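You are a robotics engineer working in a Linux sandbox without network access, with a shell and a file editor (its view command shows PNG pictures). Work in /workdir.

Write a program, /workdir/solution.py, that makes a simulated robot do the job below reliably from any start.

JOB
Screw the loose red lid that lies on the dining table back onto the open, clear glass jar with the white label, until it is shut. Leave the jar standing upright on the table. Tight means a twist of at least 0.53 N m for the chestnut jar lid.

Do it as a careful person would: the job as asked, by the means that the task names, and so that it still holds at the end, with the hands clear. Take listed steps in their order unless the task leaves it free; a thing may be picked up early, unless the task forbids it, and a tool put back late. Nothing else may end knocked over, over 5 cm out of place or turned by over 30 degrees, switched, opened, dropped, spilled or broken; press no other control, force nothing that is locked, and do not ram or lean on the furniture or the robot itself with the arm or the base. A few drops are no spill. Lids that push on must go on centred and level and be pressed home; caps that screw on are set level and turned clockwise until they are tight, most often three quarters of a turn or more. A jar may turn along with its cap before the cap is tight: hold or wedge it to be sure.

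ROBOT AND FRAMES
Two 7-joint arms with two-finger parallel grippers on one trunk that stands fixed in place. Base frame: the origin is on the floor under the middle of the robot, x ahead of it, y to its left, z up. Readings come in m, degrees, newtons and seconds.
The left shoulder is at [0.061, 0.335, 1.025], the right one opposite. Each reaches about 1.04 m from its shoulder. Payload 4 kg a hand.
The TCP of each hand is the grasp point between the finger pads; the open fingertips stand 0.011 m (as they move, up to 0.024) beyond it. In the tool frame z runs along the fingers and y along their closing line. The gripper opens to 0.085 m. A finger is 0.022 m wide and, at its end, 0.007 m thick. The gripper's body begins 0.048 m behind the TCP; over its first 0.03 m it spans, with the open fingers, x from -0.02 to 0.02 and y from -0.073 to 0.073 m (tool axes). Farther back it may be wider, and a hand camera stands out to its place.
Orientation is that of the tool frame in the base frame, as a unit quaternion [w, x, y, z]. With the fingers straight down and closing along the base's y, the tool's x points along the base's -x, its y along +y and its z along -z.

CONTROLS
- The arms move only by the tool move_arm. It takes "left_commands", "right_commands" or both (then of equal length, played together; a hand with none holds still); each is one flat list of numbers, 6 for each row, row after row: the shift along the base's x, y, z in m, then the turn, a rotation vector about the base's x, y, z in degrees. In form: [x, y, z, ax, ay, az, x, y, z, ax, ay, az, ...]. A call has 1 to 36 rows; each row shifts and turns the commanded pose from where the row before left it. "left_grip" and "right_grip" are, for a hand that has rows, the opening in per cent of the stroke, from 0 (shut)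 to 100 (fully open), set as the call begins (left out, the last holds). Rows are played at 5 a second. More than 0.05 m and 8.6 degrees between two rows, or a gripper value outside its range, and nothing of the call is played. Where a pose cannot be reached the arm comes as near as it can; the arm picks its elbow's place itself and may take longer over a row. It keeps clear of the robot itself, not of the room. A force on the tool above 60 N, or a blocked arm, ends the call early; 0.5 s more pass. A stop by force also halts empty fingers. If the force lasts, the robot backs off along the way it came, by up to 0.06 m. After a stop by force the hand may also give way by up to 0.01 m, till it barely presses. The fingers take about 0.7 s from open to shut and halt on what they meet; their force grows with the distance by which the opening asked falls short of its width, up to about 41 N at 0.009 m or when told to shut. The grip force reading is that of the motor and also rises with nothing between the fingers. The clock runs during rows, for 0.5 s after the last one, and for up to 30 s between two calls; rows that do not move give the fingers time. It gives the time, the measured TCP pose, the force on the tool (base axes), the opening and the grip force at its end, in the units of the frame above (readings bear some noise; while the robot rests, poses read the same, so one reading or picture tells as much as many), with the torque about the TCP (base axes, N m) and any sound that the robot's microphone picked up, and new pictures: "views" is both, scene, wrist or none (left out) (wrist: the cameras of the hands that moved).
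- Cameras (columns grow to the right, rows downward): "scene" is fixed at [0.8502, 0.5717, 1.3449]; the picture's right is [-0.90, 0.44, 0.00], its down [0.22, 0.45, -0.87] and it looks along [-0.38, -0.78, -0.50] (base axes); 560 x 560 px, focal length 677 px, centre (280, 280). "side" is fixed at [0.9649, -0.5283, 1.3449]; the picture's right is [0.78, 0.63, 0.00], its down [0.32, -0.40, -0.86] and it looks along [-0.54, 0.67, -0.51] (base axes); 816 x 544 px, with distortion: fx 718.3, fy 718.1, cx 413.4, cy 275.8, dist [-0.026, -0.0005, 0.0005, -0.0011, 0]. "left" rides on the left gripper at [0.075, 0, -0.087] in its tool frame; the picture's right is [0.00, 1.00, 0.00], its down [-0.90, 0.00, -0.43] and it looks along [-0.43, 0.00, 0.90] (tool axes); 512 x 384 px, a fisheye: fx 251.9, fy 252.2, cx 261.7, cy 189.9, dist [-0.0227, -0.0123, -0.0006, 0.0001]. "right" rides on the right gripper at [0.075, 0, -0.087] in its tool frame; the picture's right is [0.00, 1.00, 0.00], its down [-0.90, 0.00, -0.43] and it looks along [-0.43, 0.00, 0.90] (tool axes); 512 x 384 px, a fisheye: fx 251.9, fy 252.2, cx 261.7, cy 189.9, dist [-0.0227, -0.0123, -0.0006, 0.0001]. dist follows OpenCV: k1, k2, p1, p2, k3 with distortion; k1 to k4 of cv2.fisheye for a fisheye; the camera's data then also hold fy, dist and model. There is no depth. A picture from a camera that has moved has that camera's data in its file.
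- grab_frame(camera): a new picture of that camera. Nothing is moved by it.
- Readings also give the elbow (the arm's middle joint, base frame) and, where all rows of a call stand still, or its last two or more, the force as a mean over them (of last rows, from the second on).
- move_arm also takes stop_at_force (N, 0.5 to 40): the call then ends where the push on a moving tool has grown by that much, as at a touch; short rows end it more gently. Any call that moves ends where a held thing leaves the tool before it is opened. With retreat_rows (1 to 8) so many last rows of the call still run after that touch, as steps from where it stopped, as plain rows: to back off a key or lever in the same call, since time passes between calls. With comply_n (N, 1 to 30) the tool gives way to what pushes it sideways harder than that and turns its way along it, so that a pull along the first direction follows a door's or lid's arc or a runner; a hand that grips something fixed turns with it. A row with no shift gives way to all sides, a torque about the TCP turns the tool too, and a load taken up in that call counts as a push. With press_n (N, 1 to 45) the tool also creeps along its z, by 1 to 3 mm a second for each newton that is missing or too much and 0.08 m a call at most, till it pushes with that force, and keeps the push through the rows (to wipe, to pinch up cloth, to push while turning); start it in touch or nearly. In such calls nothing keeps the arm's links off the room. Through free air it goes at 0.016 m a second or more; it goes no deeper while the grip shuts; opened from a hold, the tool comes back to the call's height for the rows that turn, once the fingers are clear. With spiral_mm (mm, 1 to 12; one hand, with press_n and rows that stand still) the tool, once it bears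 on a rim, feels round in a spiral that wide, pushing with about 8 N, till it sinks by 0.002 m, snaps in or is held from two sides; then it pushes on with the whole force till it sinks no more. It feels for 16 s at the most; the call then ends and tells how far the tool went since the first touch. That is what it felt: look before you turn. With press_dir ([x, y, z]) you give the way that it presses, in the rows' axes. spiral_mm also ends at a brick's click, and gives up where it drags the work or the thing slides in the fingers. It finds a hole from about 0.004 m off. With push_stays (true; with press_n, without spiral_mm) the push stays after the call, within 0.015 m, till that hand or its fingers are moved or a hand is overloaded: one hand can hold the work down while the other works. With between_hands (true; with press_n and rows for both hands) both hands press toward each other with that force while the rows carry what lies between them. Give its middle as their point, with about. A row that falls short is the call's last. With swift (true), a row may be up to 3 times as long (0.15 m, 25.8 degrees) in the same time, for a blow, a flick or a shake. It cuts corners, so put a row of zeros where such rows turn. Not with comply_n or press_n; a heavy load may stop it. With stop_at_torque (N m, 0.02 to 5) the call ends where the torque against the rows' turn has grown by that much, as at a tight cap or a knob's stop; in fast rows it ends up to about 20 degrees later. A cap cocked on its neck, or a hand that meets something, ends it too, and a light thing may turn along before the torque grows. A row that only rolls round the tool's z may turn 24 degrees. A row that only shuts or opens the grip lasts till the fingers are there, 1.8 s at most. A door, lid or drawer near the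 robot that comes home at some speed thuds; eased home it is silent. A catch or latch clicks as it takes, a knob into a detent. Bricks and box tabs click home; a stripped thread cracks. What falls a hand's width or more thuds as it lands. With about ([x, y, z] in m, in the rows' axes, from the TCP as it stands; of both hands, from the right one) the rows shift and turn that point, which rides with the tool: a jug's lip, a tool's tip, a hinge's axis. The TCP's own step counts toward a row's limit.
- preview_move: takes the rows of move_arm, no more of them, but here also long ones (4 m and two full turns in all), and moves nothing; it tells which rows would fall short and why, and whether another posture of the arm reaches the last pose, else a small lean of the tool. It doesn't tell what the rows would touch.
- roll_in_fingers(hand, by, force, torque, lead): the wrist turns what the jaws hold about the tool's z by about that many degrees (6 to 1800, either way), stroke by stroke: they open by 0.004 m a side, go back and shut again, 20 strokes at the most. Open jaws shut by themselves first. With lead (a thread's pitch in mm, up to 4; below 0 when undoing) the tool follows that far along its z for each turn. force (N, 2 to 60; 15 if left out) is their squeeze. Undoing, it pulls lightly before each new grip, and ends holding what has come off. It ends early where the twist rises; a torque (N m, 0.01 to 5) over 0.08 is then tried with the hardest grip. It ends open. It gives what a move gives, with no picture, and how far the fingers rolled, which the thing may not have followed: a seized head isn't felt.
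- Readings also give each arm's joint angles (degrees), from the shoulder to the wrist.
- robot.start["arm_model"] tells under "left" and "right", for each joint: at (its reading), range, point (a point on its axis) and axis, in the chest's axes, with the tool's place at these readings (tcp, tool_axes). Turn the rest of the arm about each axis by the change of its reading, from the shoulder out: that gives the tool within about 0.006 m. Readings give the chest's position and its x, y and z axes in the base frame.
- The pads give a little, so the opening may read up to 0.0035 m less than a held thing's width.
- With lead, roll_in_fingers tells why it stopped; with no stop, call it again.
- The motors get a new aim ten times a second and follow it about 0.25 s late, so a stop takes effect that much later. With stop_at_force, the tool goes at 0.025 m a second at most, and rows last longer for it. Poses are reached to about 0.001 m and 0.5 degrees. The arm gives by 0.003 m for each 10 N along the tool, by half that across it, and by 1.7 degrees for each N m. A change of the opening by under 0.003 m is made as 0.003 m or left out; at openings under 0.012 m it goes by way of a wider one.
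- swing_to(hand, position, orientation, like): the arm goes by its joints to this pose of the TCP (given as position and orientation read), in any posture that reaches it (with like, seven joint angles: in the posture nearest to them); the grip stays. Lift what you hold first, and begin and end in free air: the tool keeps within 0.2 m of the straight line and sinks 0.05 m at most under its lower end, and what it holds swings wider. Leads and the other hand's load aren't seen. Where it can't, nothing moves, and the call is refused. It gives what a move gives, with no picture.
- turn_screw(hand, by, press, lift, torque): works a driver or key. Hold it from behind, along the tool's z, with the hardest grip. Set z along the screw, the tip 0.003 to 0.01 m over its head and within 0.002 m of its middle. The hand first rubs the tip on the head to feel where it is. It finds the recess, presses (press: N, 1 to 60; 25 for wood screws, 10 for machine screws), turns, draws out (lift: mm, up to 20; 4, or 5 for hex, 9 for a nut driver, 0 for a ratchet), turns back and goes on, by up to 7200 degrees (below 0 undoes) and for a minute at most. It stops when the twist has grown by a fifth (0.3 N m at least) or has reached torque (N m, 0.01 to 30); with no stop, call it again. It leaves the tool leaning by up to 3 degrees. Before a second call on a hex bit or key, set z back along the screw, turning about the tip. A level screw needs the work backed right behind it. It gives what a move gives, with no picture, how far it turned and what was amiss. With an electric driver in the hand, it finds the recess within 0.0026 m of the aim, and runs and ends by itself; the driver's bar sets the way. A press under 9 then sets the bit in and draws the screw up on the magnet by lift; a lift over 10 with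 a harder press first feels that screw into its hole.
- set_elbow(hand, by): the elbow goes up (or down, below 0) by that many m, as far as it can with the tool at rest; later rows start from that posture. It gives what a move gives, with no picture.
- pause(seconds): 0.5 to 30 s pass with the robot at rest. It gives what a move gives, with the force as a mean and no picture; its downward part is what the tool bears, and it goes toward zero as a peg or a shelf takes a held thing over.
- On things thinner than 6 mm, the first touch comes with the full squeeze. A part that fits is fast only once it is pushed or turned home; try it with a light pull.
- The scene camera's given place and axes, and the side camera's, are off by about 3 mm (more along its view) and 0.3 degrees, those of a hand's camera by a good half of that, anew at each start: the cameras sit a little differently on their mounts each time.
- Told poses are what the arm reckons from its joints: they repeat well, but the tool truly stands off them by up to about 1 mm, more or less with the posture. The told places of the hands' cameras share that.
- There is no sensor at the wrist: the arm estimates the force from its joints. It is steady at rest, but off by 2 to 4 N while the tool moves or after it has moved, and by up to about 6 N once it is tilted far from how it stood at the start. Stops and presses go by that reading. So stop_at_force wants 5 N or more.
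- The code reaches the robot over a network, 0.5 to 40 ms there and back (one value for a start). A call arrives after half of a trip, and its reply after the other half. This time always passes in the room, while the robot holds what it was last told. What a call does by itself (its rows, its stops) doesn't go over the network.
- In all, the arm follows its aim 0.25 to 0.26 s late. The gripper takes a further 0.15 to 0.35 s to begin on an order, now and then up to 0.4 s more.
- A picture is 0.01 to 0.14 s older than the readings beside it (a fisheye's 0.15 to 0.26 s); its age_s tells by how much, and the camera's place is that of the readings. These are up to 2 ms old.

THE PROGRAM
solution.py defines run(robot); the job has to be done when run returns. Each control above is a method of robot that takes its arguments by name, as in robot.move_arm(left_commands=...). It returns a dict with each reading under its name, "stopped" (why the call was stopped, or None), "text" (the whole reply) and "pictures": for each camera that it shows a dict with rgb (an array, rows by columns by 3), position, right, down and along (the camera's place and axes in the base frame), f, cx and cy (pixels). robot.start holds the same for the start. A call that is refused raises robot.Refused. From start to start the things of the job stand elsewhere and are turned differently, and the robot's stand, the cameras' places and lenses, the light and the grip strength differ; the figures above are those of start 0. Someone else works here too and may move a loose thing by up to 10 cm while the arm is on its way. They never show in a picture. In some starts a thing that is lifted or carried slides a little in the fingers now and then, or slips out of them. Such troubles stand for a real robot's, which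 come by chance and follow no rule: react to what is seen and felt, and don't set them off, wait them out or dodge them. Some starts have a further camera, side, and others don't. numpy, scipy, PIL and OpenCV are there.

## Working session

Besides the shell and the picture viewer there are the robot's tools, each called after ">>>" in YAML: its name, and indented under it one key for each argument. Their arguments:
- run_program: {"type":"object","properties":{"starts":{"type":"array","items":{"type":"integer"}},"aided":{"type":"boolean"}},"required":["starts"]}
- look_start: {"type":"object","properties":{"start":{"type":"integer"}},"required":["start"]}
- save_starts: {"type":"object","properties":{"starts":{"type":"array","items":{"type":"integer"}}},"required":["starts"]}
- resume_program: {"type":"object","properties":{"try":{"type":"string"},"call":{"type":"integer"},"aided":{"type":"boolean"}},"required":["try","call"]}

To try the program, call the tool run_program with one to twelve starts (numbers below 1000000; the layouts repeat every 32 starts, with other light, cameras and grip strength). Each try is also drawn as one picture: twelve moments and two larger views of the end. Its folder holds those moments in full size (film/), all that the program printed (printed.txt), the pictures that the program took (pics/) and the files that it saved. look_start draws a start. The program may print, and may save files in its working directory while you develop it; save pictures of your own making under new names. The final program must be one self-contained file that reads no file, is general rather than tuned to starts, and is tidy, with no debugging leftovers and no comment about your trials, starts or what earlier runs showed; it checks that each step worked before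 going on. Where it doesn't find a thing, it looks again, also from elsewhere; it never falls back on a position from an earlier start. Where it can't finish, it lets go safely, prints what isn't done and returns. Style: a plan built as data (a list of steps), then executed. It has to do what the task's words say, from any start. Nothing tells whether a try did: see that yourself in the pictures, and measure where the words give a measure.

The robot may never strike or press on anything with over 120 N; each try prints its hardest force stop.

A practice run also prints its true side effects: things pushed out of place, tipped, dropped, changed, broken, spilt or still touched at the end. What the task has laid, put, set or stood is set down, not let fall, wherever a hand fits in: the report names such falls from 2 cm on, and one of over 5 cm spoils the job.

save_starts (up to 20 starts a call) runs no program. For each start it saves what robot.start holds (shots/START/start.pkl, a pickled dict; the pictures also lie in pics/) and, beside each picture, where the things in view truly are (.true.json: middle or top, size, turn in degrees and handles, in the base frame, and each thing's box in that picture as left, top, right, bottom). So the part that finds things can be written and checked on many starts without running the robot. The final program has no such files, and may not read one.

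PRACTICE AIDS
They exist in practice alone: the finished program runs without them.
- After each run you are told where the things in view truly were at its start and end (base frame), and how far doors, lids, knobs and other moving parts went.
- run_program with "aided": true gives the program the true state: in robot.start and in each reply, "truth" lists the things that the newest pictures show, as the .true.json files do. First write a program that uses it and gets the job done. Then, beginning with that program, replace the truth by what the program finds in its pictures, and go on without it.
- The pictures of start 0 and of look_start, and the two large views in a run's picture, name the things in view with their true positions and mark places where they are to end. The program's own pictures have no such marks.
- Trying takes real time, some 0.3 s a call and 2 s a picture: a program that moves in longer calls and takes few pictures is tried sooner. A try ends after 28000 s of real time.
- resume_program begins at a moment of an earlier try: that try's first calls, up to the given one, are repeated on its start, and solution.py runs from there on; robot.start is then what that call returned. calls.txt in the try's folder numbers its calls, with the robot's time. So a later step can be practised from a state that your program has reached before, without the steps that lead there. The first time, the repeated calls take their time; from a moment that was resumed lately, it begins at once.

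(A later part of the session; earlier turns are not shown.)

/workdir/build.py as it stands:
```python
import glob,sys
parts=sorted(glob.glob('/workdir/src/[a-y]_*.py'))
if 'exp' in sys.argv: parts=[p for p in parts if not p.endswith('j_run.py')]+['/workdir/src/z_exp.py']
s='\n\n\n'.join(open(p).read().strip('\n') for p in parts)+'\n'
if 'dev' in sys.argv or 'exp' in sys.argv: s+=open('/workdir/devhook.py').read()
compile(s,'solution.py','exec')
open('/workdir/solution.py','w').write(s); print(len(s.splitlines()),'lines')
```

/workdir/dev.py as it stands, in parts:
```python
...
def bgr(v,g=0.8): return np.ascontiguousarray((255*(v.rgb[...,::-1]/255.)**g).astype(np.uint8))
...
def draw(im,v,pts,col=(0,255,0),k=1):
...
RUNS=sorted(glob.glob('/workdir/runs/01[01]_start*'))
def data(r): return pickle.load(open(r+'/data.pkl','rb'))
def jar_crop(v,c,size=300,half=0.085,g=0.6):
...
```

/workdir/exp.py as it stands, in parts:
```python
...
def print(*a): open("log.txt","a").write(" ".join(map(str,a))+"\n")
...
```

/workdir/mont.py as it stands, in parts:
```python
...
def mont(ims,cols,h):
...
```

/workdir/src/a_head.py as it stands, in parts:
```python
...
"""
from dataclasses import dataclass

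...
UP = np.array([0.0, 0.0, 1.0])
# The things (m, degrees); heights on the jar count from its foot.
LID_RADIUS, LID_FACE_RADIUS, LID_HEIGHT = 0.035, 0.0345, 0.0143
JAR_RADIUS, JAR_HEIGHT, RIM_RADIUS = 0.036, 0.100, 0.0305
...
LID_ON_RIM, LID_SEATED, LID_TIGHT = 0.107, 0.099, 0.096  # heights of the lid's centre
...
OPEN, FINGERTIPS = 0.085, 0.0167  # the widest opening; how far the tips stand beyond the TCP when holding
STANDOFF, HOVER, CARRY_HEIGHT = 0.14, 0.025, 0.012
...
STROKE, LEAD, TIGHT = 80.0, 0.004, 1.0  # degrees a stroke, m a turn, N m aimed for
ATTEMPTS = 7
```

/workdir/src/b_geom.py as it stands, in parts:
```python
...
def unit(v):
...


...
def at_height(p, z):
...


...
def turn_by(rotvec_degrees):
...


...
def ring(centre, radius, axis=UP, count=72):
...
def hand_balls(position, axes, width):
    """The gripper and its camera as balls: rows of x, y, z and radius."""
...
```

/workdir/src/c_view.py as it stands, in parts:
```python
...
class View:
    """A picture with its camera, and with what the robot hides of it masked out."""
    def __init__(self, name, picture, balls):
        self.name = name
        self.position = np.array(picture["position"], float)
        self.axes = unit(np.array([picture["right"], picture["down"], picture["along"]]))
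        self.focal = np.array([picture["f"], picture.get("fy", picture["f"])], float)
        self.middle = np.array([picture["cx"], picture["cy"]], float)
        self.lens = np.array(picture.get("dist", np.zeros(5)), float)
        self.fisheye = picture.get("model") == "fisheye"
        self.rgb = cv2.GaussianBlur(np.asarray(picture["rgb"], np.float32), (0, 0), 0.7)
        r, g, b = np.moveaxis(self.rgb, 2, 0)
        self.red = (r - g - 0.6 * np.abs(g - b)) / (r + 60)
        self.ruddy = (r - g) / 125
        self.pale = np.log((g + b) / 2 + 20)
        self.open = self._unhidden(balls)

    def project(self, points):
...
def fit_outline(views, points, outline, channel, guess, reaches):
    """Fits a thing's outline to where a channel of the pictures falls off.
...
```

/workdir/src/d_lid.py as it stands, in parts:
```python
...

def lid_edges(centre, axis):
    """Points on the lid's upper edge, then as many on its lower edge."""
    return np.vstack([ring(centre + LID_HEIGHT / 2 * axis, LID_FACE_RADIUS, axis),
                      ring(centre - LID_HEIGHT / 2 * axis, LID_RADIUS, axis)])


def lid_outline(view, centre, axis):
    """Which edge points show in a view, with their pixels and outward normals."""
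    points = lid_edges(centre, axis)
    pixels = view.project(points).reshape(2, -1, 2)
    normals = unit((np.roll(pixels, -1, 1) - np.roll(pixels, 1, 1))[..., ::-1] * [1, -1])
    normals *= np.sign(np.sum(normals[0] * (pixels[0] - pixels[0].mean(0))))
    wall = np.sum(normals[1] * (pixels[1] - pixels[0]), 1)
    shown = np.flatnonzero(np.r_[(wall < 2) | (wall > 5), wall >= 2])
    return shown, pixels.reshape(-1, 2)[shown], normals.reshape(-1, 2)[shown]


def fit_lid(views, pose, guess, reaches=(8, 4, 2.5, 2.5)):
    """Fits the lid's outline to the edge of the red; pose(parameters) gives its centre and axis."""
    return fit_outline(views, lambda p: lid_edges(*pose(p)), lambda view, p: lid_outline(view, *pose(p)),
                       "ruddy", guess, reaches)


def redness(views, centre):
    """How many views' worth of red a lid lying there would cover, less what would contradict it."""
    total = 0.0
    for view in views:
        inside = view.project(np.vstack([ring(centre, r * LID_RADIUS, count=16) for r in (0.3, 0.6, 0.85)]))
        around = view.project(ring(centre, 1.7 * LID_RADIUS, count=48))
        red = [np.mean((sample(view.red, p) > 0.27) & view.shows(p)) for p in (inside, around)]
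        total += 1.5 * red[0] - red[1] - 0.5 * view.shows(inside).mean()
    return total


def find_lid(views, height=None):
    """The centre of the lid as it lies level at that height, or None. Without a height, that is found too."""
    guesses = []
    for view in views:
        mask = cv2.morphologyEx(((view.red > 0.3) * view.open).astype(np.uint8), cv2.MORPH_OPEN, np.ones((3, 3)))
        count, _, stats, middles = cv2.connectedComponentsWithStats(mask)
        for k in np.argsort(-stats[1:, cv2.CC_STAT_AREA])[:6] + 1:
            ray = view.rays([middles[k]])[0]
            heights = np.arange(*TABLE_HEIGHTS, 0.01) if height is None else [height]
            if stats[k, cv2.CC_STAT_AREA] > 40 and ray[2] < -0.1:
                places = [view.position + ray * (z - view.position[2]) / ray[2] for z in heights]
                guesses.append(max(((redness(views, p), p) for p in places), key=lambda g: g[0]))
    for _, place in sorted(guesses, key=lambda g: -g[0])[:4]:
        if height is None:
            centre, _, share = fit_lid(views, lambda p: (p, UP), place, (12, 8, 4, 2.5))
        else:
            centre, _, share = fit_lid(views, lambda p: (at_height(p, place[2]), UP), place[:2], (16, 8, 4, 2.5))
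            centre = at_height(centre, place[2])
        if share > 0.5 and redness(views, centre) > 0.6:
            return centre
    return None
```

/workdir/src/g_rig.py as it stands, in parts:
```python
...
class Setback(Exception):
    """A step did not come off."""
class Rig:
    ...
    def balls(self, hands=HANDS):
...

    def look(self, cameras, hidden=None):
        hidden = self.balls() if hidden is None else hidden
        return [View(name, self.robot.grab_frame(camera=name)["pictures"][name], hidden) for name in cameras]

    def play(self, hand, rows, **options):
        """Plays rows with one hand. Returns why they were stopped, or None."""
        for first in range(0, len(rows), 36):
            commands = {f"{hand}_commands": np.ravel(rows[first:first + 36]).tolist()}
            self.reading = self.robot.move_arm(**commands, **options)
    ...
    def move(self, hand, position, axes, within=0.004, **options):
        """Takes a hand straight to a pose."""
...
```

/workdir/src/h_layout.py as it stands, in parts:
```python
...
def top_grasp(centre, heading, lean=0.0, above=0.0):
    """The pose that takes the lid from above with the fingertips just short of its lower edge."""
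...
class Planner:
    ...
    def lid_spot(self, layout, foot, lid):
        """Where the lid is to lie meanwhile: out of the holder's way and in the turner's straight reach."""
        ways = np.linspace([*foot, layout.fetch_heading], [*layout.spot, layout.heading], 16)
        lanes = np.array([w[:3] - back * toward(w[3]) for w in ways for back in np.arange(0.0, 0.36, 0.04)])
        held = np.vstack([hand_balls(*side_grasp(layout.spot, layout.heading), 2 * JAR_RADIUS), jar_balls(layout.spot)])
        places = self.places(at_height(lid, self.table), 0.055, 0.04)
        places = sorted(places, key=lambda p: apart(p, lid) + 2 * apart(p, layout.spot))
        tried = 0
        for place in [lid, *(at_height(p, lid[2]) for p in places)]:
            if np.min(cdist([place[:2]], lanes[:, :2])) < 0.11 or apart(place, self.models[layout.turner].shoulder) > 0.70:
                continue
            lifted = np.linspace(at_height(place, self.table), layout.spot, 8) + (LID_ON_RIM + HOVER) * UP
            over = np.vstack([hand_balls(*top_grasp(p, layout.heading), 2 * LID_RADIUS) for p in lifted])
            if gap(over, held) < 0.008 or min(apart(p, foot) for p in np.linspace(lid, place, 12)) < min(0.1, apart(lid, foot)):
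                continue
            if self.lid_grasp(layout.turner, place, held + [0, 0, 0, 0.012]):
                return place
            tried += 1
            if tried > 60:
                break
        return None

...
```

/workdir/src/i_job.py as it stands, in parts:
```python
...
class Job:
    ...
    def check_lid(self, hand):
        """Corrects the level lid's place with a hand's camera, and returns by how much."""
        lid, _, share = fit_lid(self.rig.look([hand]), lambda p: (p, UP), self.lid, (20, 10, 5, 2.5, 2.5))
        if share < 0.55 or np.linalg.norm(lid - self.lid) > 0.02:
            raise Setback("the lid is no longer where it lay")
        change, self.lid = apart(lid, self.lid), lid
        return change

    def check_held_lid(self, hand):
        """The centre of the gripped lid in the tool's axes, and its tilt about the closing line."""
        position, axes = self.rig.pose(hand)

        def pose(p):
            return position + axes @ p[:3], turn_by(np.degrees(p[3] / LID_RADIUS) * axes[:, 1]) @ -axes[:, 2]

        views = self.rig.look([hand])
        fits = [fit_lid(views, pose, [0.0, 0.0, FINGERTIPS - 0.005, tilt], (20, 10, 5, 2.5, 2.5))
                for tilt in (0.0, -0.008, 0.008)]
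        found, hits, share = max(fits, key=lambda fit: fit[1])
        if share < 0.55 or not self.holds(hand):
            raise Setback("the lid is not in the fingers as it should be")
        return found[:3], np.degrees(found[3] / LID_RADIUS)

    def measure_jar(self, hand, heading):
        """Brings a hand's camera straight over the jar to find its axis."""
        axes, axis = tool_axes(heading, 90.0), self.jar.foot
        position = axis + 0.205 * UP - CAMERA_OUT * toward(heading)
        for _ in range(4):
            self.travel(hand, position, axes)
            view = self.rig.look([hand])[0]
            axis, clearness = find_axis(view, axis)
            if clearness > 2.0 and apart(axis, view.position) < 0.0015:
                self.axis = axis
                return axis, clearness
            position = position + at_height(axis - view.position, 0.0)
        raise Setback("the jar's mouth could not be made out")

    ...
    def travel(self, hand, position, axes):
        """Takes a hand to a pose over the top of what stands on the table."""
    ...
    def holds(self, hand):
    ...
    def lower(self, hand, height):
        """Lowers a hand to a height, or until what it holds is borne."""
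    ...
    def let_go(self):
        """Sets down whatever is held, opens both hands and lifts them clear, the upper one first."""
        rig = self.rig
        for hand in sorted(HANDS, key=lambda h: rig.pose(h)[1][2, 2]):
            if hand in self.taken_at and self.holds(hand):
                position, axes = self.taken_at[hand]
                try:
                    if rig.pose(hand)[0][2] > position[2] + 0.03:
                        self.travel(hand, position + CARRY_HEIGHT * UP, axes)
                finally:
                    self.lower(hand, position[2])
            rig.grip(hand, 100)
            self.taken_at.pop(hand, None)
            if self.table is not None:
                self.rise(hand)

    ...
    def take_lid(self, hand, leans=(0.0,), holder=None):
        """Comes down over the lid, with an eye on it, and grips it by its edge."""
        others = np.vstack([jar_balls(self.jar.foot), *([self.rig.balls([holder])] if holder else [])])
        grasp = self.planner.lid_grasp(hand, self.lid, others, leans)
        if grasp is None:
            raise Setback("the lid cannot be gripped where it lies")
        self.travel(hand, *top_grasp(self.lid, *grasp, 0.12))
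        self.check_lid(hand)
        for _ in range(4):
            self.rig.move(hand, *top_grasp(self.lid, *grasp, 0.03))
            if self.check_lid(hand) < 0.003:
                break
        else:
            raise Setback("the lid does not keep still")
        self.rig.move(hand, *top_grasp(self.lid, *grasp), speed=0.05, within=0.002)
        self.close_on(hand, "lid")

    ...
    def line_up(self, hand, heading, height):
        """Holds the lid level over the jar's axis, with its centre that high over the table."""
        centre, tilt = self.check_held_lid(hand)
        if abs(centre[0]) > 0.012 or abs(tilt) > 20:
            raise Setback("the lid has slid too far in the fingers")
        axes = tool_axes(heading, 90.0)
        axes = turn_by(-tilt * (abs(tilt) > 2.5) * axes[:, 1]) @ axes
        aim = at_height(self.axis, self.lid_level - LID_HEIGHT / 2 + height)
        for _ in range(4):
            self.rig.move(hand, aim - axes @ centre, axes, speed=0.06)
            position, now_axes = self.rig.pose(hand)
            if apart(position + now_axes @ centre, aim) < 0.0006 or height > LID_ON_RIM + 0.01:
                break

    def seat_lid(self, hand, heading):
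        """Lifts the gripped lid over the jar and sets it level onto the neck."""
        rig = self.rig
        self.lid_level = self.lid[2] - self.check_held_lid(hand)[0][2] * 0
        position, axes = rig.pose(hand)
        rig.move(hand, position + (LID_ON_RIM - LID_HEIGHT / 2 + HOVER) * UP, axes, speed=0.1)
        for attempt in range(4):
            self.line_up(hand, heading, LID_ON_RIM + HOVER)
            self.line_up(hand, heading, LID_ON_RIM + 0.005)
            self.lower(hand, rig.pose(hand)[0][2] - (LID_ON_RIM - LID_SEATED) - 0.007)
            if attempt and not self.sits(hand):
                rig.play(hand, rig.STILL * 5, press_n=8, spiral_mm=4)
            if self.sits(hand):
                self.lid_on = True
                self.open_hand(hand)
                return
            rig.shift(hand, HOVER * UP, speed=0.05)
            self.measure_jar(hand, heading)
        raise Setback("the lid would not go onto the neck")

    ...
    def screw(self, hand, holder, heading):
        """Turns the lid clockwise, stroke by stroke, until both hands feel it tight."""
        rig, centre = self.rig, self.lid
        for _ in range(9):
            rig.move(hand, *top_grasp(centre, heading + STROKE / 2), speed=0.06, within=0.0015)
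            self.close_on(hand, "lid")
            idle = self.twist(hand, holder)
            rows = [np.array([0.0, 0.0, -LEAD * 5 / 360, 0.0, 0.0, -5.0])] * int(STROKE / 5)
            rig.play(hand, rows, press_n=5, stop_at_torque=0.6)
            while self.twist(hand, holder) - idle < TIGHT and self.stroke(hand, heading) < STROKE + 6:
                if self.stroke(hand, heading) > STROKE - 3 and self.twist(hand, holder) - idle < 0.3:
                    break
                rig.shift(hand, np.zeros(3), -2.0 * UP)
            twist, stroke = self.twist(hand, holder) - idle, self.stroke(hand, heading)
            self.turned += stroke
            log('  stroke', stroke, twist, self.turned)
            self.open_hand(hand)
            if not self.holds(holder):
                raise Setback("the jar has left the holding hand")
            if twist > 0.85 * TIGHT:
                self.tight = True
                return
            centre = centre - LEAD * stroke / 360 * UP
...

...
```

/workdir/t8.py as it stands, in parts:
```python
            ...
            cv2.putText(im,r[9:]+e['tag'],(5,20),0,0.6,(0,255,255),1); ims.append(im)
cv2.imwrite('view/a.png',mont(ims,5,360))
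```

```bash
cd /workdir
grep -n "seat_lid" runs/014_start1/log.txt | head -3; awk '/> seat_lid/{c++} c==1' runs/014_start1/log.txt | head -22 | cut -c1-250
python3 - <<'E'
from dev import *
ims=[]
for s in (1,62):
    D=[e for e in data(f'runs/014_start{s}') if e['tag']=='check_held_lid']
    for e in D[:4]:
        v=View(e['cam'],e['pic'],e['balls']); pos,ax=e['poses'][e['cam']]
        im=bgr(v,0.8); im[v.open<0.5]//=2; draw(im,v,lid_edges(pos+ax@[0,0,0.012],-ax[:,2])[::3]); cv2.putText(im,'%d #%d'%(s,e['n']),(5,20),0,0.6,(0,255,255),1); ims.append(im)
cv2.imwrite('view/a.png',mont(ims,4,330))
E
```

```text
127:> seat_lid left 38.111251327962336
165:!! seat_lid the lid has slid too far in the fingers
227:> seat_lid left 38.111251327962336
> seat_lid left 38.111251327962336
  #91 t130.0 grab_ {'camera': 'left'}    jar [0.733, 0.192, 0.8] y63 t0 | jar lid [0.659, 0.281, 0.757] y-44 t0
= check_held_lid (array([0.0002, 0.0017, 0.0138]), np.float64(-0.4283309073676369)) jar Jar(foot=array([0.7317, 0.1905, 0.7525]), facing=np.float64(-115.89673911250723)) lid [0.658  0.2779 0.7533]
  #92 t132.3 move_   d[  0.    0.  124.9   0.    0.    0. ] n9 l p[0.6581 0.2777 0.8902] hd84.9 pt90.0 rl0.2 F[-0.9 -1.4 -0.8] T[ 0.42 -0.19 -0.3 ] w0.0693   jar [0.733, 0.192, 0.8] y63 t0 | jar lid [0.658, 0.281, 0.881] y-44 t0
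> line_up left 38.111251327962336 0.132
  #93 t132.3 grab_ {'camera': 'left'}    jar [0.733, 0.192, 0.8] y63 t0 | jar lid [0.658, 0.281, 0.881] y-44 t0
= check_held_lid (array([0.0005, 0.0019, 0.0164]), np.float64(-14.397896348755527)) jar Jar(foot=array([0.7317, 0.1905, 0.7525]), facing=np.float64(-115.89673911250723)) lid [0.658  0.2779 0.7533]
  #94 t136.1 move_   d[ 71.3 -90.4   3.8  13.1  -6.9 -46.5] n16 l p[0.73   0.1863 0.8945] hd38.1 pt75.6 rl-0.4 F[ 0.   0.1 -0.2] T[ 0.22 -0.07  0.11] w0.0693   jar [0.733, 0.192, 0.8] y63 t0 | jar lid [0.734, 0.191, 0.885] y-90 t14
> line_up left 38.111251327962336 0.112
  #95 t136.1 grab_ {'camera': 'left'}    jar [0.733, 0.192, 0.8] y63 t0 | jar lid [0.734, 0.191, 0.885] y-90 t14
= check_held_lid (array([0.0015, 0.0014, 0.014 ]), np.float64(-18.614567157497067)) jar Jar(foot=array([0.7317, 0.1905, 0.7525]), facing=np.float64(-115.89673911250723)) lid [0.658  0.2779 0.7533]
  #96 t137.5 move_   d[ -1.3  -0.2 -23.5   2.3  -3.6   0. ] n4 l p[0.7285 0.1864 0.8747] hd38.2 pt71.4 rl0.4 F[-0.4  0.1  6.2] T[0.04 0.11 0.18] w0.0693   jar [0.733, 0.192, 0.8] y63 t0 | jar lid [0.733, 0.191, 0.866] y-90 t18
  #97 t139.1 move_ {'stop_at_force': 10}  d[  0.   0. -15.   0.   0.   0.] n6 l p[0.7285 0.1858 0.863 ] hd38.2 pt71.4 rl0.4 F[-1.   0.4  1.8] T[ 0.19  0.   -0.08] w0.0689 STOP stopped in row 6 (left hand): the force on the tool changed by as much as 
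  #98 t140.2 move_ {'stop_at_force': 10}  d[ 0.   0.  -3.3  0.   0.   0. ] n3 l p[0.7287 0.1855 0.8627] hd38.1 pt71.5 rl0.4 F[-1.6  0.2  5. ] T[ 0.16  0.07 -0.08] w0.0689   jar [0.734, 0.192, 0.8] y63 t0 | jar lid [0.733, 0.19, 0.854] y-90 t18
> sits left
  #99 t140.2 grab_ {'camera': 'left'}    jar [0.734, 0.192, 0.8] y63 t0 | jar lid [0.733, 0.19, 0.854] y-90 t18
= check_held_lid (array([0.0022, 0.0013, 0.0124]), np.float64(-19.90213716924181)) jar Jar(foot=array([0.7317, 0.1905, 0.7525]), facing=np.float64(-115.89673911250723)) lid [0.658  0.2779 0.7533]
  sits 0.1054842844122842 1.484666408479583 [ 0.0001 -0.0005  0.0992]
  #100 t141.8 move_   d[ 0.  0. 25.  0.  0.  0.] n5 l p[0.7283 0.186  0.8843] hd38.2 pt71.5 rl0.3 F[ 0.4  0.3 -0.3] T[ 0.11 -0.07 -0.08] w0.0689   jar [0.734, 0.192, 0.8] y63 t0 | jar lid [0.733, 0.19, 0.876] y-90 t18
> measure_jar left 38.111251327962336
  #101 t143.1 move_   d[ 0.   0.  58.2  0.   0.   0. ] n4 l p[0.7282 0.1861 0.9427] hd38.2 pt71.5 rl0.3 F[-0.1 -0.7 -0.6] T[ 0.26 -0.24  0.04] w0.0689   jar [0.734, 0.192, 0.8] y63 t0 | jar lid [0.733, 0.191, 0.934] y-90 t18
  #102 t144.6 move_   d[-55.5 -41.9  14.8 -11.2  14.8  -0.1] n5 l p[0.6738 0.144  0.9567] hd38.2 pt89.9 rl0.0 F[0.1 0.2 0.4] T[ 0.07  0.03 -0.15] w0.0689   jar [0.734, 0.192, 0.8] y63 t0 | jar lid [0.676, 0.147, 0.947] y-91 t1
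```

View /workdir/view/a.png

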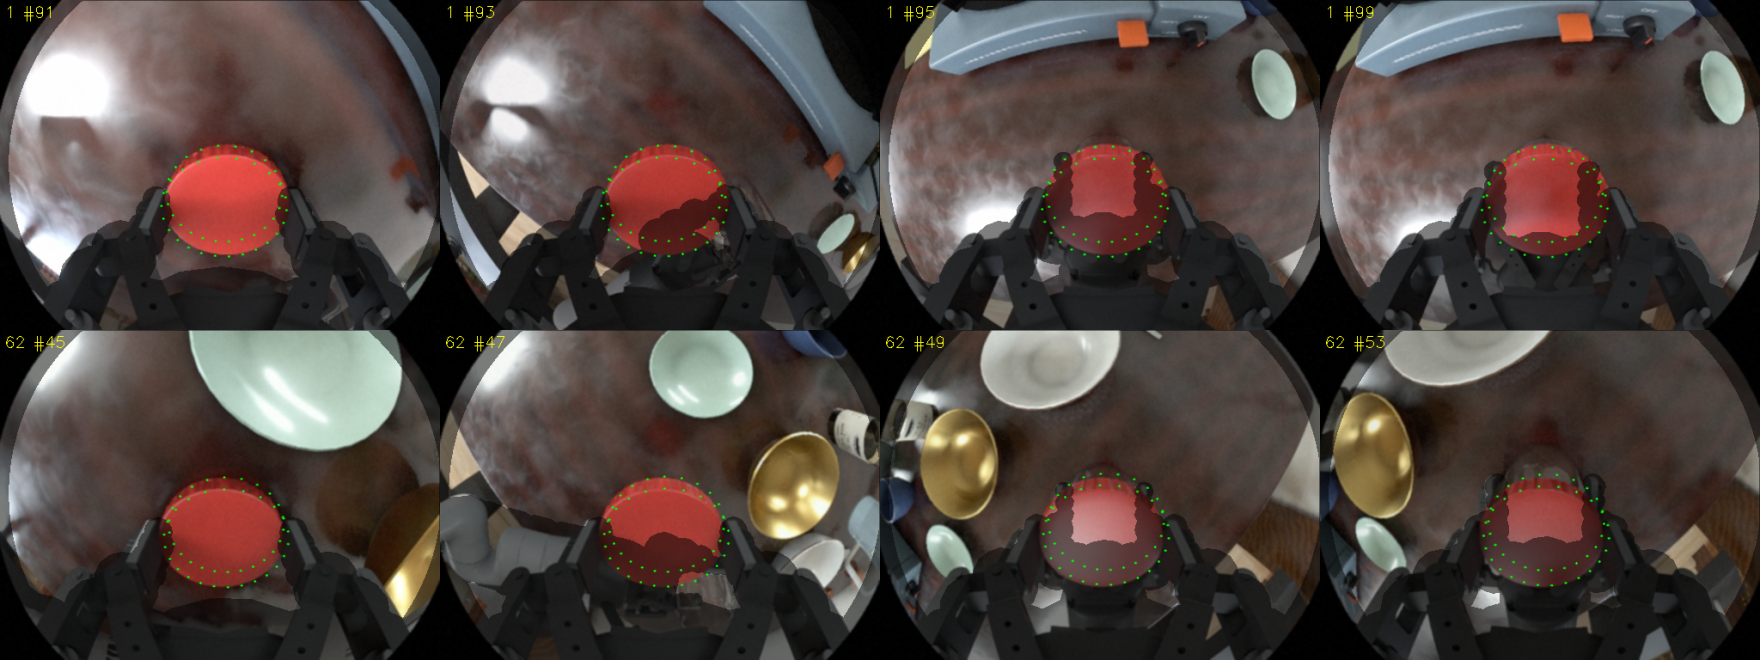

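```bash
cd /workdir && cat > t10.py <<'E'
from dev import *
import dev,sys
items=[]
for s in (1,62):
    for e in data(f'runs/014_start{s}'):
        if e['tag']=='check_held_lid':
            pos,ax=e['poses'][e['cam']]; t=e['truth']['chestnut jar lid']
            items.append((s,e['n'],View(e['cam'],e['pic'],hand_balls(pos,ax,e['widths'][e['cam']])),pos,ax,t))
ims=[]
for s,n,v,pos,ax,t in items[:7]+[i for i in items if i[0]==62][:7]:
    def pose(p): return pos+ax@p[:3],turn_by(np.degrees(p[3]/LID_RADIUS)*ax[:,1])@-ax[:,2]
    p,h,sh=fit_lid([v],pose,[0,0,0.0117,0],(20,10,5,2.5,2.5))
    print(s,n,p[:3]*1e3,'tilt %.1f'%np.degrees(p[3]/LID_RADIUS),h,'%.2f'%sh,'true',ax.T@(t['centre']-pos)*1e3,t['tilt'],'pitch %.0f'%np.degrees(np.arcsin(-ax[2,2])))
    if n in (91,93,45,49):
        im,M=jar_crop(v,pose(p)[0],700,0.042,0.9)
        for u in lid_outline(v,*pose(p))[1]: cv2.circle(im,tuple((M@[*u,1]).round().astype(int)),2,(0,255,0),-1)
        ims.append(im)
cv2.imwrite('view/a.png',mont(ims,2,600))
E
python3 t10.py
```

```text
1 91 [ 1.5452  1.7863 16.7169] tilt -11.0 40 0.63 true [3.23  0.195 9.701] 0 pitch 90
1 93 [ 1.5315  1.8708 16.4665] tilt -10.9 42 0.63 true [ 3.2768 -0.4193  9.1993] 0 pitch 90
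1 95 [ 1.8998  1.3573 16.7716] tilt -10.7 43 0.63 true [ 3.5001 -1.1693 10.7108] 14 pitch 76
1 99 [ 1.9769  1.452  16.7766] tilt -11.6 46 0.70 true [ 3.0878 -0.9499 10.1977] 18 pitch 72
1 110 [ 2.1973  1.3141 16.4763] tilt -11.7 40 0.63 true [ 3.2836 -0.8428  9.1114] 1 pitch 90
1 112 [ 1.8927  1.4054 13.6606] tilt -11.7 36 0.60 true [ 3.4813 -0.6533  6.5287] 12 pitch 77
1 159 [ 0.9868  1.6413 16.2371] tilt -10.4 41 0.63 true [ 2.9744 -0.6185  9.8965] 0 pitch 90
62 45 [ 1.4482 -2.8891 15.1219] tilt -9.7 42 0.63 true [-1.8078 -0.7641 15.1049] 0 pitch 90
62 47 [ 1.1129 -3.0999 15.032 ] tilt -9.8 44 0.65 true [-1.7554 -0.6789 15.0049] 0 pitch 90
62 49 [-0.889  -2.9329 15.2053] tilt -10.6 40 0.59 true [-2.4733  0.1493 14.9409] 14 pitch 76
62 53 [-0.6024 -3.1157 15.3894] tilt -11.0 45 0.66 true [-2.1676 -0.2272 15.5978] 0 pitch 90
62 60 [-1.5573 -2.8922 15.5721] tilt -9.8 52 0.72 true [-2.2486  0.3506 15.3987] 0 pitch 90
62 62 [-0.8523 -2.6207 15.1517] tilt -10.6 43 0.61 true [-2.1496  0.4102 15.361 ] 10 pitch 80
62 69 [-1.7925 -2.7098 15.1832] tilt -12.9 43 0.70 true [-2.8311 -0.0646 15.5987] 0 pitch 88
```

View /workdir/view/a.png

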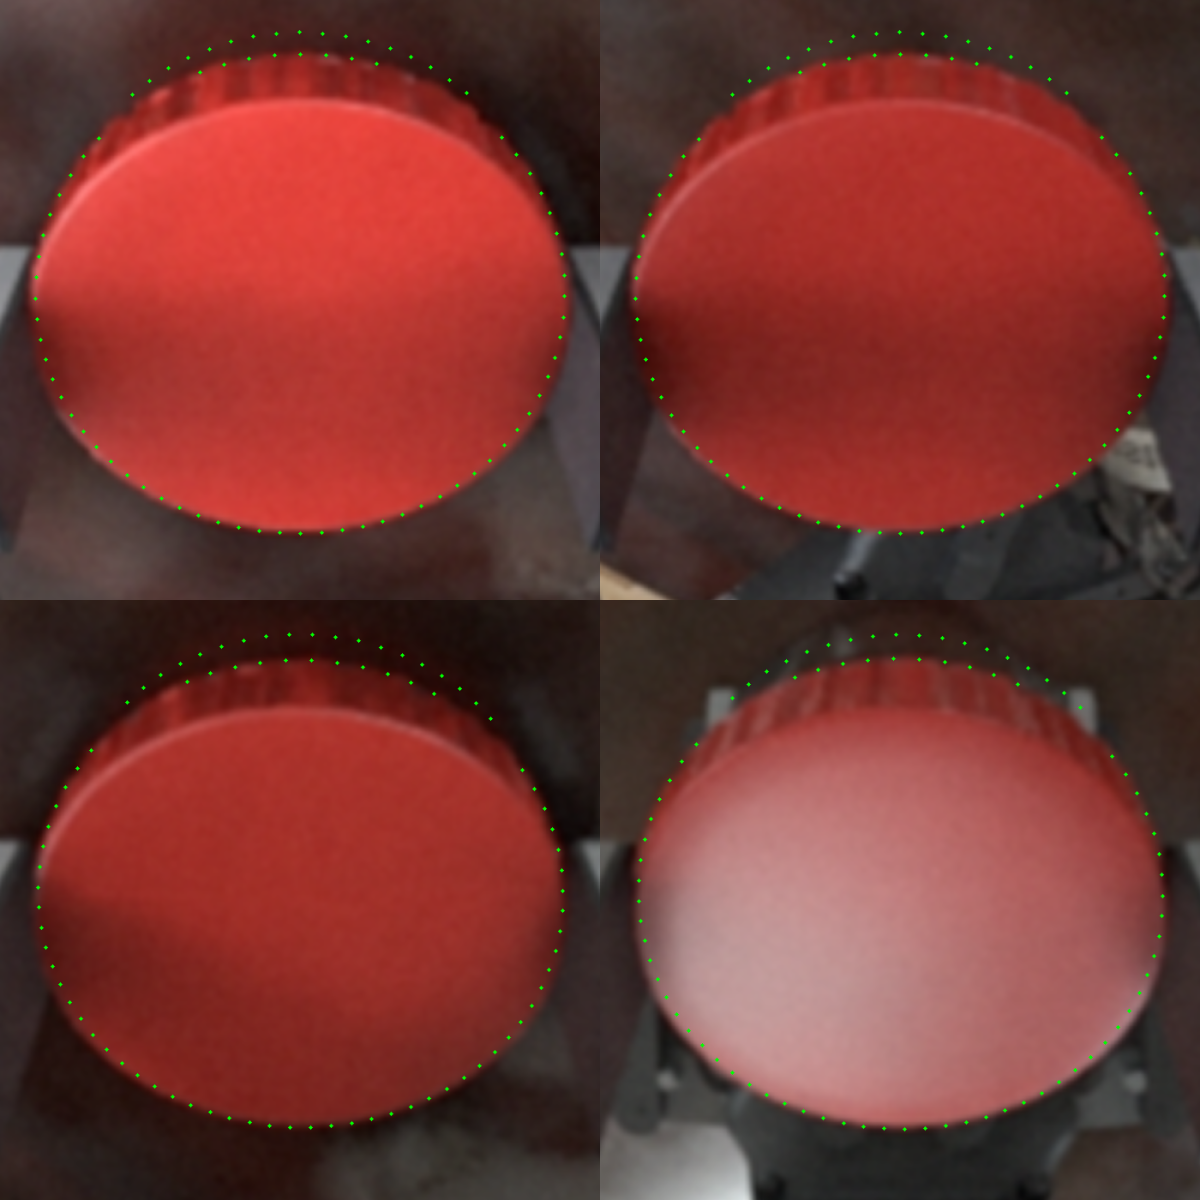

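```bash
cd /workdir && python3 - <<'E'
s=open('src/d_lid.py').read()
a=s.index("def lid_outline"); b=s.index("def redness")
s=s[:a]+'''def lid_outline(view, centre, axis):
    """Which edge points form the outline in a view, with their pixels and outward normals."""
    pixels = view.project(lid_edges(centre, axis))
    hull = cv2.convexHull(pixels.astype(np.float32), returnPoints=False).ravel()
    pixels = pixels[hull]
    along = unit(np.roll(pixels, -1, 0) - pixels) + unit(pixels - np.roll(pixels, 1, 0))
    normals = unit(along[:, ::-1] * [1, -1])
    return hull, pixels, normals * np.sign(np.sum(normals * (pixels - pixels.mean(0))))


def fit_lid(views, pose, guess, reach=16):
    """Fits the lid's outline to the edge of the red; pose(parameters) gives its centre and axis.

    The rough fit goes by hue, which shade leaves alone; the fine one by a channel that blurs evenly.
    """
    model = lambda p: lid_edges(*pose(p)), lambda view, p: lid_outline(view, *pose(p))
    rough = fit_outline(views, *model, "red", guess, (reach, reach / 2, 4))[0]
    return fit_outline(views, *model, "ruddy", rough, (2.5, 2.5))


'''+s[b:]
s=s.replace("place, (12, 8, 4, 2.5))","place, 12)").replace("place[:2], (16, 8, 4, 2.5))","place[:2])")
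open('src/d_lid.py','w').write(s)
s=open('src/c_view.py').read()
s=s.replace("self.red = (r - g - 0.6 * np.abs(g - b)) / (r + 60)","self.red = np.minimum((r - g - 0.6 * np.abs(g - b)) / (r + 60), 0.4)")
open('src/c_view.py','w').write(s)
E
cat > t10.py <<'E'
from dev import *
import dev,sys
held=[];lying=[]
for r in sorted(glob.glob('runs/01[234]_start*'))+RUNS:
    for e in data(r):
        if e['tag']=='check_held_lid':
            pos,ax=e['poses'][e['cam']]; t=e['truth']['chestnut jar lid']
            if abs(t['tilt']-(90-np.degrees(np.arcsin(-ax[2,2]))))<1.5: held.append((r[-2:],e['n'],View(e['cam'],e['pic'],hand_balls(pos,ax,e['widths'][e['cam']])),pos,ax,t))
        if e['tag'] in ('check_lid','l1','l2'):
            b=hand_balls(*e['poses'][e['cam']],e['widths'][e['cam']]) if 'poses' in e else e['balls']
            lying.append((r[5:],View(e['cam'],e['pic'],b),at_height(e['truth']['chestnut jar lid']['centre'],0.7572)))
rng=np.random.default_rng(0)
for Rf,Rb in ((0.0345,0.035),(0.0345,0.0345),(0.035,0.035),(0.0348,0.0345),(0.0348,0.034)):
    dev.LID_FACE_RADIUS=Rf; dev.LID_RADIUS=Rb; H=[];E=[]
    for s,n,v,pos,ax,t in held:
        def pose(p): return pos+ax@p[:3],turn_by(np.degrees(p[3]/0.035)*ax[:,1])@-ax[:,2]
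        p,h,sh=fit_lid([v],pose,[0,0,0.0117,0]); H.append([s=='62',*(p[:3]-ax.T@(t['centre']-pos))*1e3,np.degrees(p[3]/0.035),sh])
    H=np.array(H,float)
    for n,v,c in lying:
        p,h,sh=fit_lid([v],lambda p:(p,UP),c+rng.normal(0,0.003,3)); E.append([(p-c)@unit(c-v.position)*1e3,sh])
    E=np.array(E)
    print(Rf,Rb,'held',*[(H[H[:,0]==k,1:].mean(0).round(2),H[H[:,0]==k,1:].std(0).round(2)) for k in (0,1)],H[:,5].min().round(2),'\n   lying',E.mean(0),E.std(0),np.sort(E[:,1])[:5],np.abs(E[:,0]).max())
E
python3 t10.py
```

```text
0.0345 0.035 held (array([-2.53,  2.38,  3.14,  0.68,  1.  ]), array([0.41, 0.36, 0.41, 0.61, 0.01])) (array([ 1.02, -2.92, -3.33,  1.01,  1.  ]), array([0.93, 0.36, 0.32, 0.39, 0.01])) 0.98 
   lying [1.5633 0.9765] [3.4452 0.0511] [0.7568 0.7703 0.7703 0.8378 0.8514] 8.559275422226026
0.0345 0.0345 held (array([-1.82,  2.36,  2.66,  0.5 ,  1.  ]), array([0.43, 0.36, 0.4 , 0.69, 0.01])) (array([ 1.66, -2.95, -3.68,  0.64,  0.98]), array([0.96, 0.37, 0.3 , 0.4 , 0.02])) 0.93 
   lying [0.8234 0.9765] [3.321  0.0533] [0.7703 0.7838 0.7838 0.8    0.8378] 6.713992233032964
0.035 0.035 held (array([-2.83,  2.37,  3.96,  0.41,  1.  ]), array([0.43, 0.36, 0.41, 0.68, 0.01])) (array([ 0.63, -2.98, -2.37,  0.55,  0.98]), array([0.96, 0.36, 0.3 , 0.4 , 0.02])) 0.95 
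   lying [3.7167 0.9765] [3.4563 0.0529] [0.7703 0.7703 0.7838 0.8133 0.8378] 10.074145214507642
0.0348 0.0345 held (array([-1.99,  2.35,  3.13,  0.36,  1.  ]), array([0.46, 0.37, 0.44, 0.69, 0.01])) (array([ 1.42, -2.98, -3.1 ,  0.37,  0.96]), array([0.91, 0.36, 0.31, 0.33, 0.02])) 0.93 
   lying [2.228  0.9767] [3.3695 0.0522] [0.7838 0.7838 0.7838 0.8108 0.8378] 7.799971410441262
0.0348 0.034 held (array([-1.34,  2.36,  2.79, -0.05,  1.  ]), array([0.46, 0.36, 0.46, 0.81, 0.01])) (array([ 2.11, -2.99, -3.52,  0.07,  0.96]), array([0.92, 0.37, 0.32, 0.25, 0.01])) 0.93 
   lying [1.8109 0.9786] [3.393 0.049] [0.7838 0.7838 0.7973 0.8108 0.8784] 7.693493101700403
```

```bash
cd /workdir && tail -8 runs/014_start62/log.txt | cut -c1-330; python3 - <<'E'
s=open('src/a_head.py').read()
s=s.replace("LID_RADIUS, LID_FACE_RADIUS, LID_HEIGHT = 0.035, 0.0345, 0.0143","LID_RADIUS, LID_HEIGHT = 0.0345, 0.0143")
open('src/a_head.py','w').write(s)
s=open('src/d_lid.py').read()
a=s.index("def lid_edges"); b=s.index("def lid_outline")
s=s[:a]+'''def lid_edges(centre, axis):
    """Points on the lid's upper and lower edge."""
    return np.vstack([ring(centre + side * LID_HEIGHT / 2 * axis, LID_RADIUS, axis) for side in (1, -1)])


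'''+s[b:]
open('src/d_lid.py','w').write(s)
s=open('src/g_rig.py').read()
s=s.replace('''    def look(self, cameras, hidden=None):
        hidden = self.balls() if hidden is None else hidden
        return [View(name, self.robot.grab_frame(camera=name)["pictures"][name], hidden) for name in cameras]
''','''    def look(self, cameras, hidden=None):
        hidden = self.balls() if hidden is None else hidden
        return [View(name, self.robot.grab_frame(camera=name)["pictures"][name], hidden) for name in cameras]

    def look_closely(self, hand):
        """A hand's view of something so near that only its own fingers can hide it."""
        return self.look([hand], self.balls([hand]))
''')
open('src/g_rig.py','w').write(s)
s=open('src/i_job.py').read()
s=s.replace("fit_lid(self.rig.look([hand]), lambda p: (p, UP), self.lid, (20, 10, 5, 2.5, 2.5))","fit_lid(self.rig.look_closely(hand), lambda p: (p, UP), self.lid)")
a=s.index("        def pose(p):\n            return position + axes @ p[:3]"); b=s.index("    def measure_jar")
s=s[:a]+'''        def pose(centre, rise=0.0):
            return position + axes @ centre, turn_by(np.degrees(rise / LID_RADIUS) * axes[:, 1]) @ -axes[:, 2]

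        views = self.rig.look_closely(hand)
        found, _, share = fit_lid(views, lambda p: pose(p[:3], p[3]), [0.0, 0.0, FINGERTIPS - 0.005, 0.0], 24)
        if share < 0.7 or not self.holds(hand):
            raise Setback("the lid is not in the fingers as it should be")
        tilt = np.degrees(found[3] / LID_RADIUS)
        return (found[:3], tilt) if abs(tilt) > 3 else (fit_lid(views, pose, found[:3], 4)[0], 0.0)

'''+s[b:]
s=s.replace("view = self.rig.look([hand])[0]\n            axis,","view = self.rig.look_closely(hand)[0]\n            axis,")
s=s.replace("turn_by(-tilt * (abs(tilt) > 2.5) * axes[:, 1])","turn_by(-tilt * axes[:, 1])")
s=s.replace('''        self.lid_level = self.lid[2] - self.check_held_lid(hand)[0][2] * 0
        position, axes = rig.pose(hand)
''','''        position, axes = rig.pose(hand)
        self.lid_level = (position + axes @ self.check_held_lid(hand)[0])[2]
''')
s=s.replace("self.rig.move(hand, *top_grasp(self.lid, *grasp), speed=0.05, within=0.002)","self.rig.move(hand, *top_grasp(at_height(self.lid, self.table + LID_HEIGHT / 2), *grasp), speed=0.05, within=0.002)")
s=s.replace("rig, centre = self.rig, self.lid\n","rig, centre = self.rig, at_height(self.lid, self.table + LID_SEATED - LEAD * self.turned / 360)\n")
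s=s.replace('''                try:
                    if rig.pose(hand)[0][2] > position[2] + 0.03:
                        self.travel(hand, position + CARRY_HEIGHT * UP, axes)
                finally:
                    self.lower(hand, position[2])
''','''                with suppress(Setback):
                    if rig.pose(hand)[0][2] > position[2] + 0.03:
                        self.travel(hand, position + CARRY_HEIGHT * UP, axes)
                    self.lower(hand, position[2])
''')
open('src/i_job.py','w').write(s)
s=open('src/a_head.py').read()
s=s.replace("from dataclasses","from contextlib import suppress\nfrom dataclasses").replace("ATTEMPTS = 7","ATTEMPTS = 3")
open('src/a_head.py','w').write(s)
E
python3 build.py dev
```

```text
  #262 t411.0 grab_ {'camera': 'right'}    jar [0.622, -0.35, 0.8] y-69 t0 | jar lid [0.576, -0.288, 0.935] y156 t10
= measure_jar (array([ 0.6264, -0.3499,  0.7507]), np.float32(4.9404845)) jar Jar(foot=array([ 0.6186, -0.3489,  0.7507]), facing=np.float64(116.29565713700782)) lid [ 0.6239 -0.3493  0.8573]
!! seat_lid the lid would not go onto the neck
> let_go
  #263 t412.7 move_   d[ 70.5  94.2 -15.2  -0.2  -0.1 108.6] n16 r p[ 0.5993 -0.2652  0.9512] hd-19.6 pt90.1 rl0.1 F[ 0.8  0.6 -0.6] T[ 0.03  0.02 -0.08] w0.0181 STOP stopped in row 5 (right hand): the held thing left the tool; the commanded pose is now the measured one  jar [0.622, -0.35, 0.8] y-69 t0 | jar lid [0.676, -0.26, 0
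  #264 t417.2 move_ {'stop_at_force': 10}  d[   0.     0.  -143.4    0.     0.     0. ] n36 r p[ 0.6008 -0.2656  0.8827] hd-19.7 pt89.9 rl0.1 F[2.6 0.1 1.8] T[ 0.11  0.24 -0.01] w0.0000 STOP stopped in row 20 (right hand): the force on the tool changed by as much as was asked (hand on the other arm); the commanded pose now lies 
  #265 t418.6 move_ {'stop_at_force': 10}  d[   0.     0.  -110.8    0.     0.     0. ] n30 r p[ 0.6006 -0.2652  0.8795] hd-19.6 pt89.6 rl0.3 F[ 2.6 -0.8  1.6] T[ 0.11  0.29 -0.12] w0.0000 STOP stopped in row 4 (right hand): the force on the tool changed by as much as was asked (hand on the other arm); the commanded pose now lie
!! let_go the right hand was stopped: stopped in row 5 (right hand): the held thing left the tool; the commanded pose is now the measured one
1192 lines
```

>>> run_program:
  starts: [1,62]
  aided: true

```text
start 1: the program ran to its end; ended at 253 s after 185 calls; force stops 0; side effects: none; picture: runs/015_start1/film.png
truly, at the start (base frame, m): chestnut jar middle [0.831, 0.093, 0.8], turned 61.0 degrees
truly, at the end (base frame, m): chestnut jar middle [0.831, 0.092, 0.8], turned 51.0 degrees; chestnut jar lid middle [0.831, 0.092, 0.846], turned -11.0 degrees; cartridge lock lever middle [0.851, 0.254, 0.808], slid to 0.0 (shut 0.0, open 0.024)
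truly, parts that move: cartridge lock lever slides from 0 (shut) to 24 (open) mm: 0 at the start, 0 to 0 on the way, 0 at the end; table stove knob turns from 0 (shut) to 140 (open) degrees: 0 at the start, 0 to 0 on the way, 0 at the end; cartridge cover turns from 0 (shut) to 110 (open) degrees: -0 at the start, -0 to -0 on the way, -0 at the end
Done: the lid is tight and the jar stands in its place.

start 62: the program ran to its end; ended at 261 s after 197 calls; force stops 0; side effects: none; picture: runs/015_start62/film.png
truly, at the start (base frame, m): chestnut jar middle [0.616, -0.35, 0.8], turned -64.0 degrees; chestnut jar lid middle [0.55, 0.05, 0.757], turned -90.0 degrees; soup bowl middle [0.76, -0.44, 0.781], turned -90.0 degrees
truly, at the end (base frame, m): chestnut jar middle [0.615, -0.349, 0.8], turned -74.0 degrees; chestnut jar lid middle [0.615, -0.349, 0.846], turned -120.0 degrees; soup bowl middle [0.76, -0.44, 0.781], turned -90.0 degrees; brass bowl middle [0.77, -0.28, 0.778], turned -90.0 degrees; side dish middle [0.74, -0.13, 0.762], turned -90.0 degrees; lid middle [0.89, -0.27, 0.893], turned -90.0 degrees
truly, parts that move: table stove knob turns from 0 (shut) to 140 (open) degrees: 0 at the start, 0 to 0 on the way, 0 at the end; cartridge lock lever slides from 0 (shut) to 24 (open) mm: 0 at the start, 0 to 0 on the way, 0 at the end; cartridge cover turns from 0 (shut) to 110 (open) degrees: -0 at the start, -0 to -0 on the way, -0 at the end
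Done: the lid is tight and the jar stands in its place.
```

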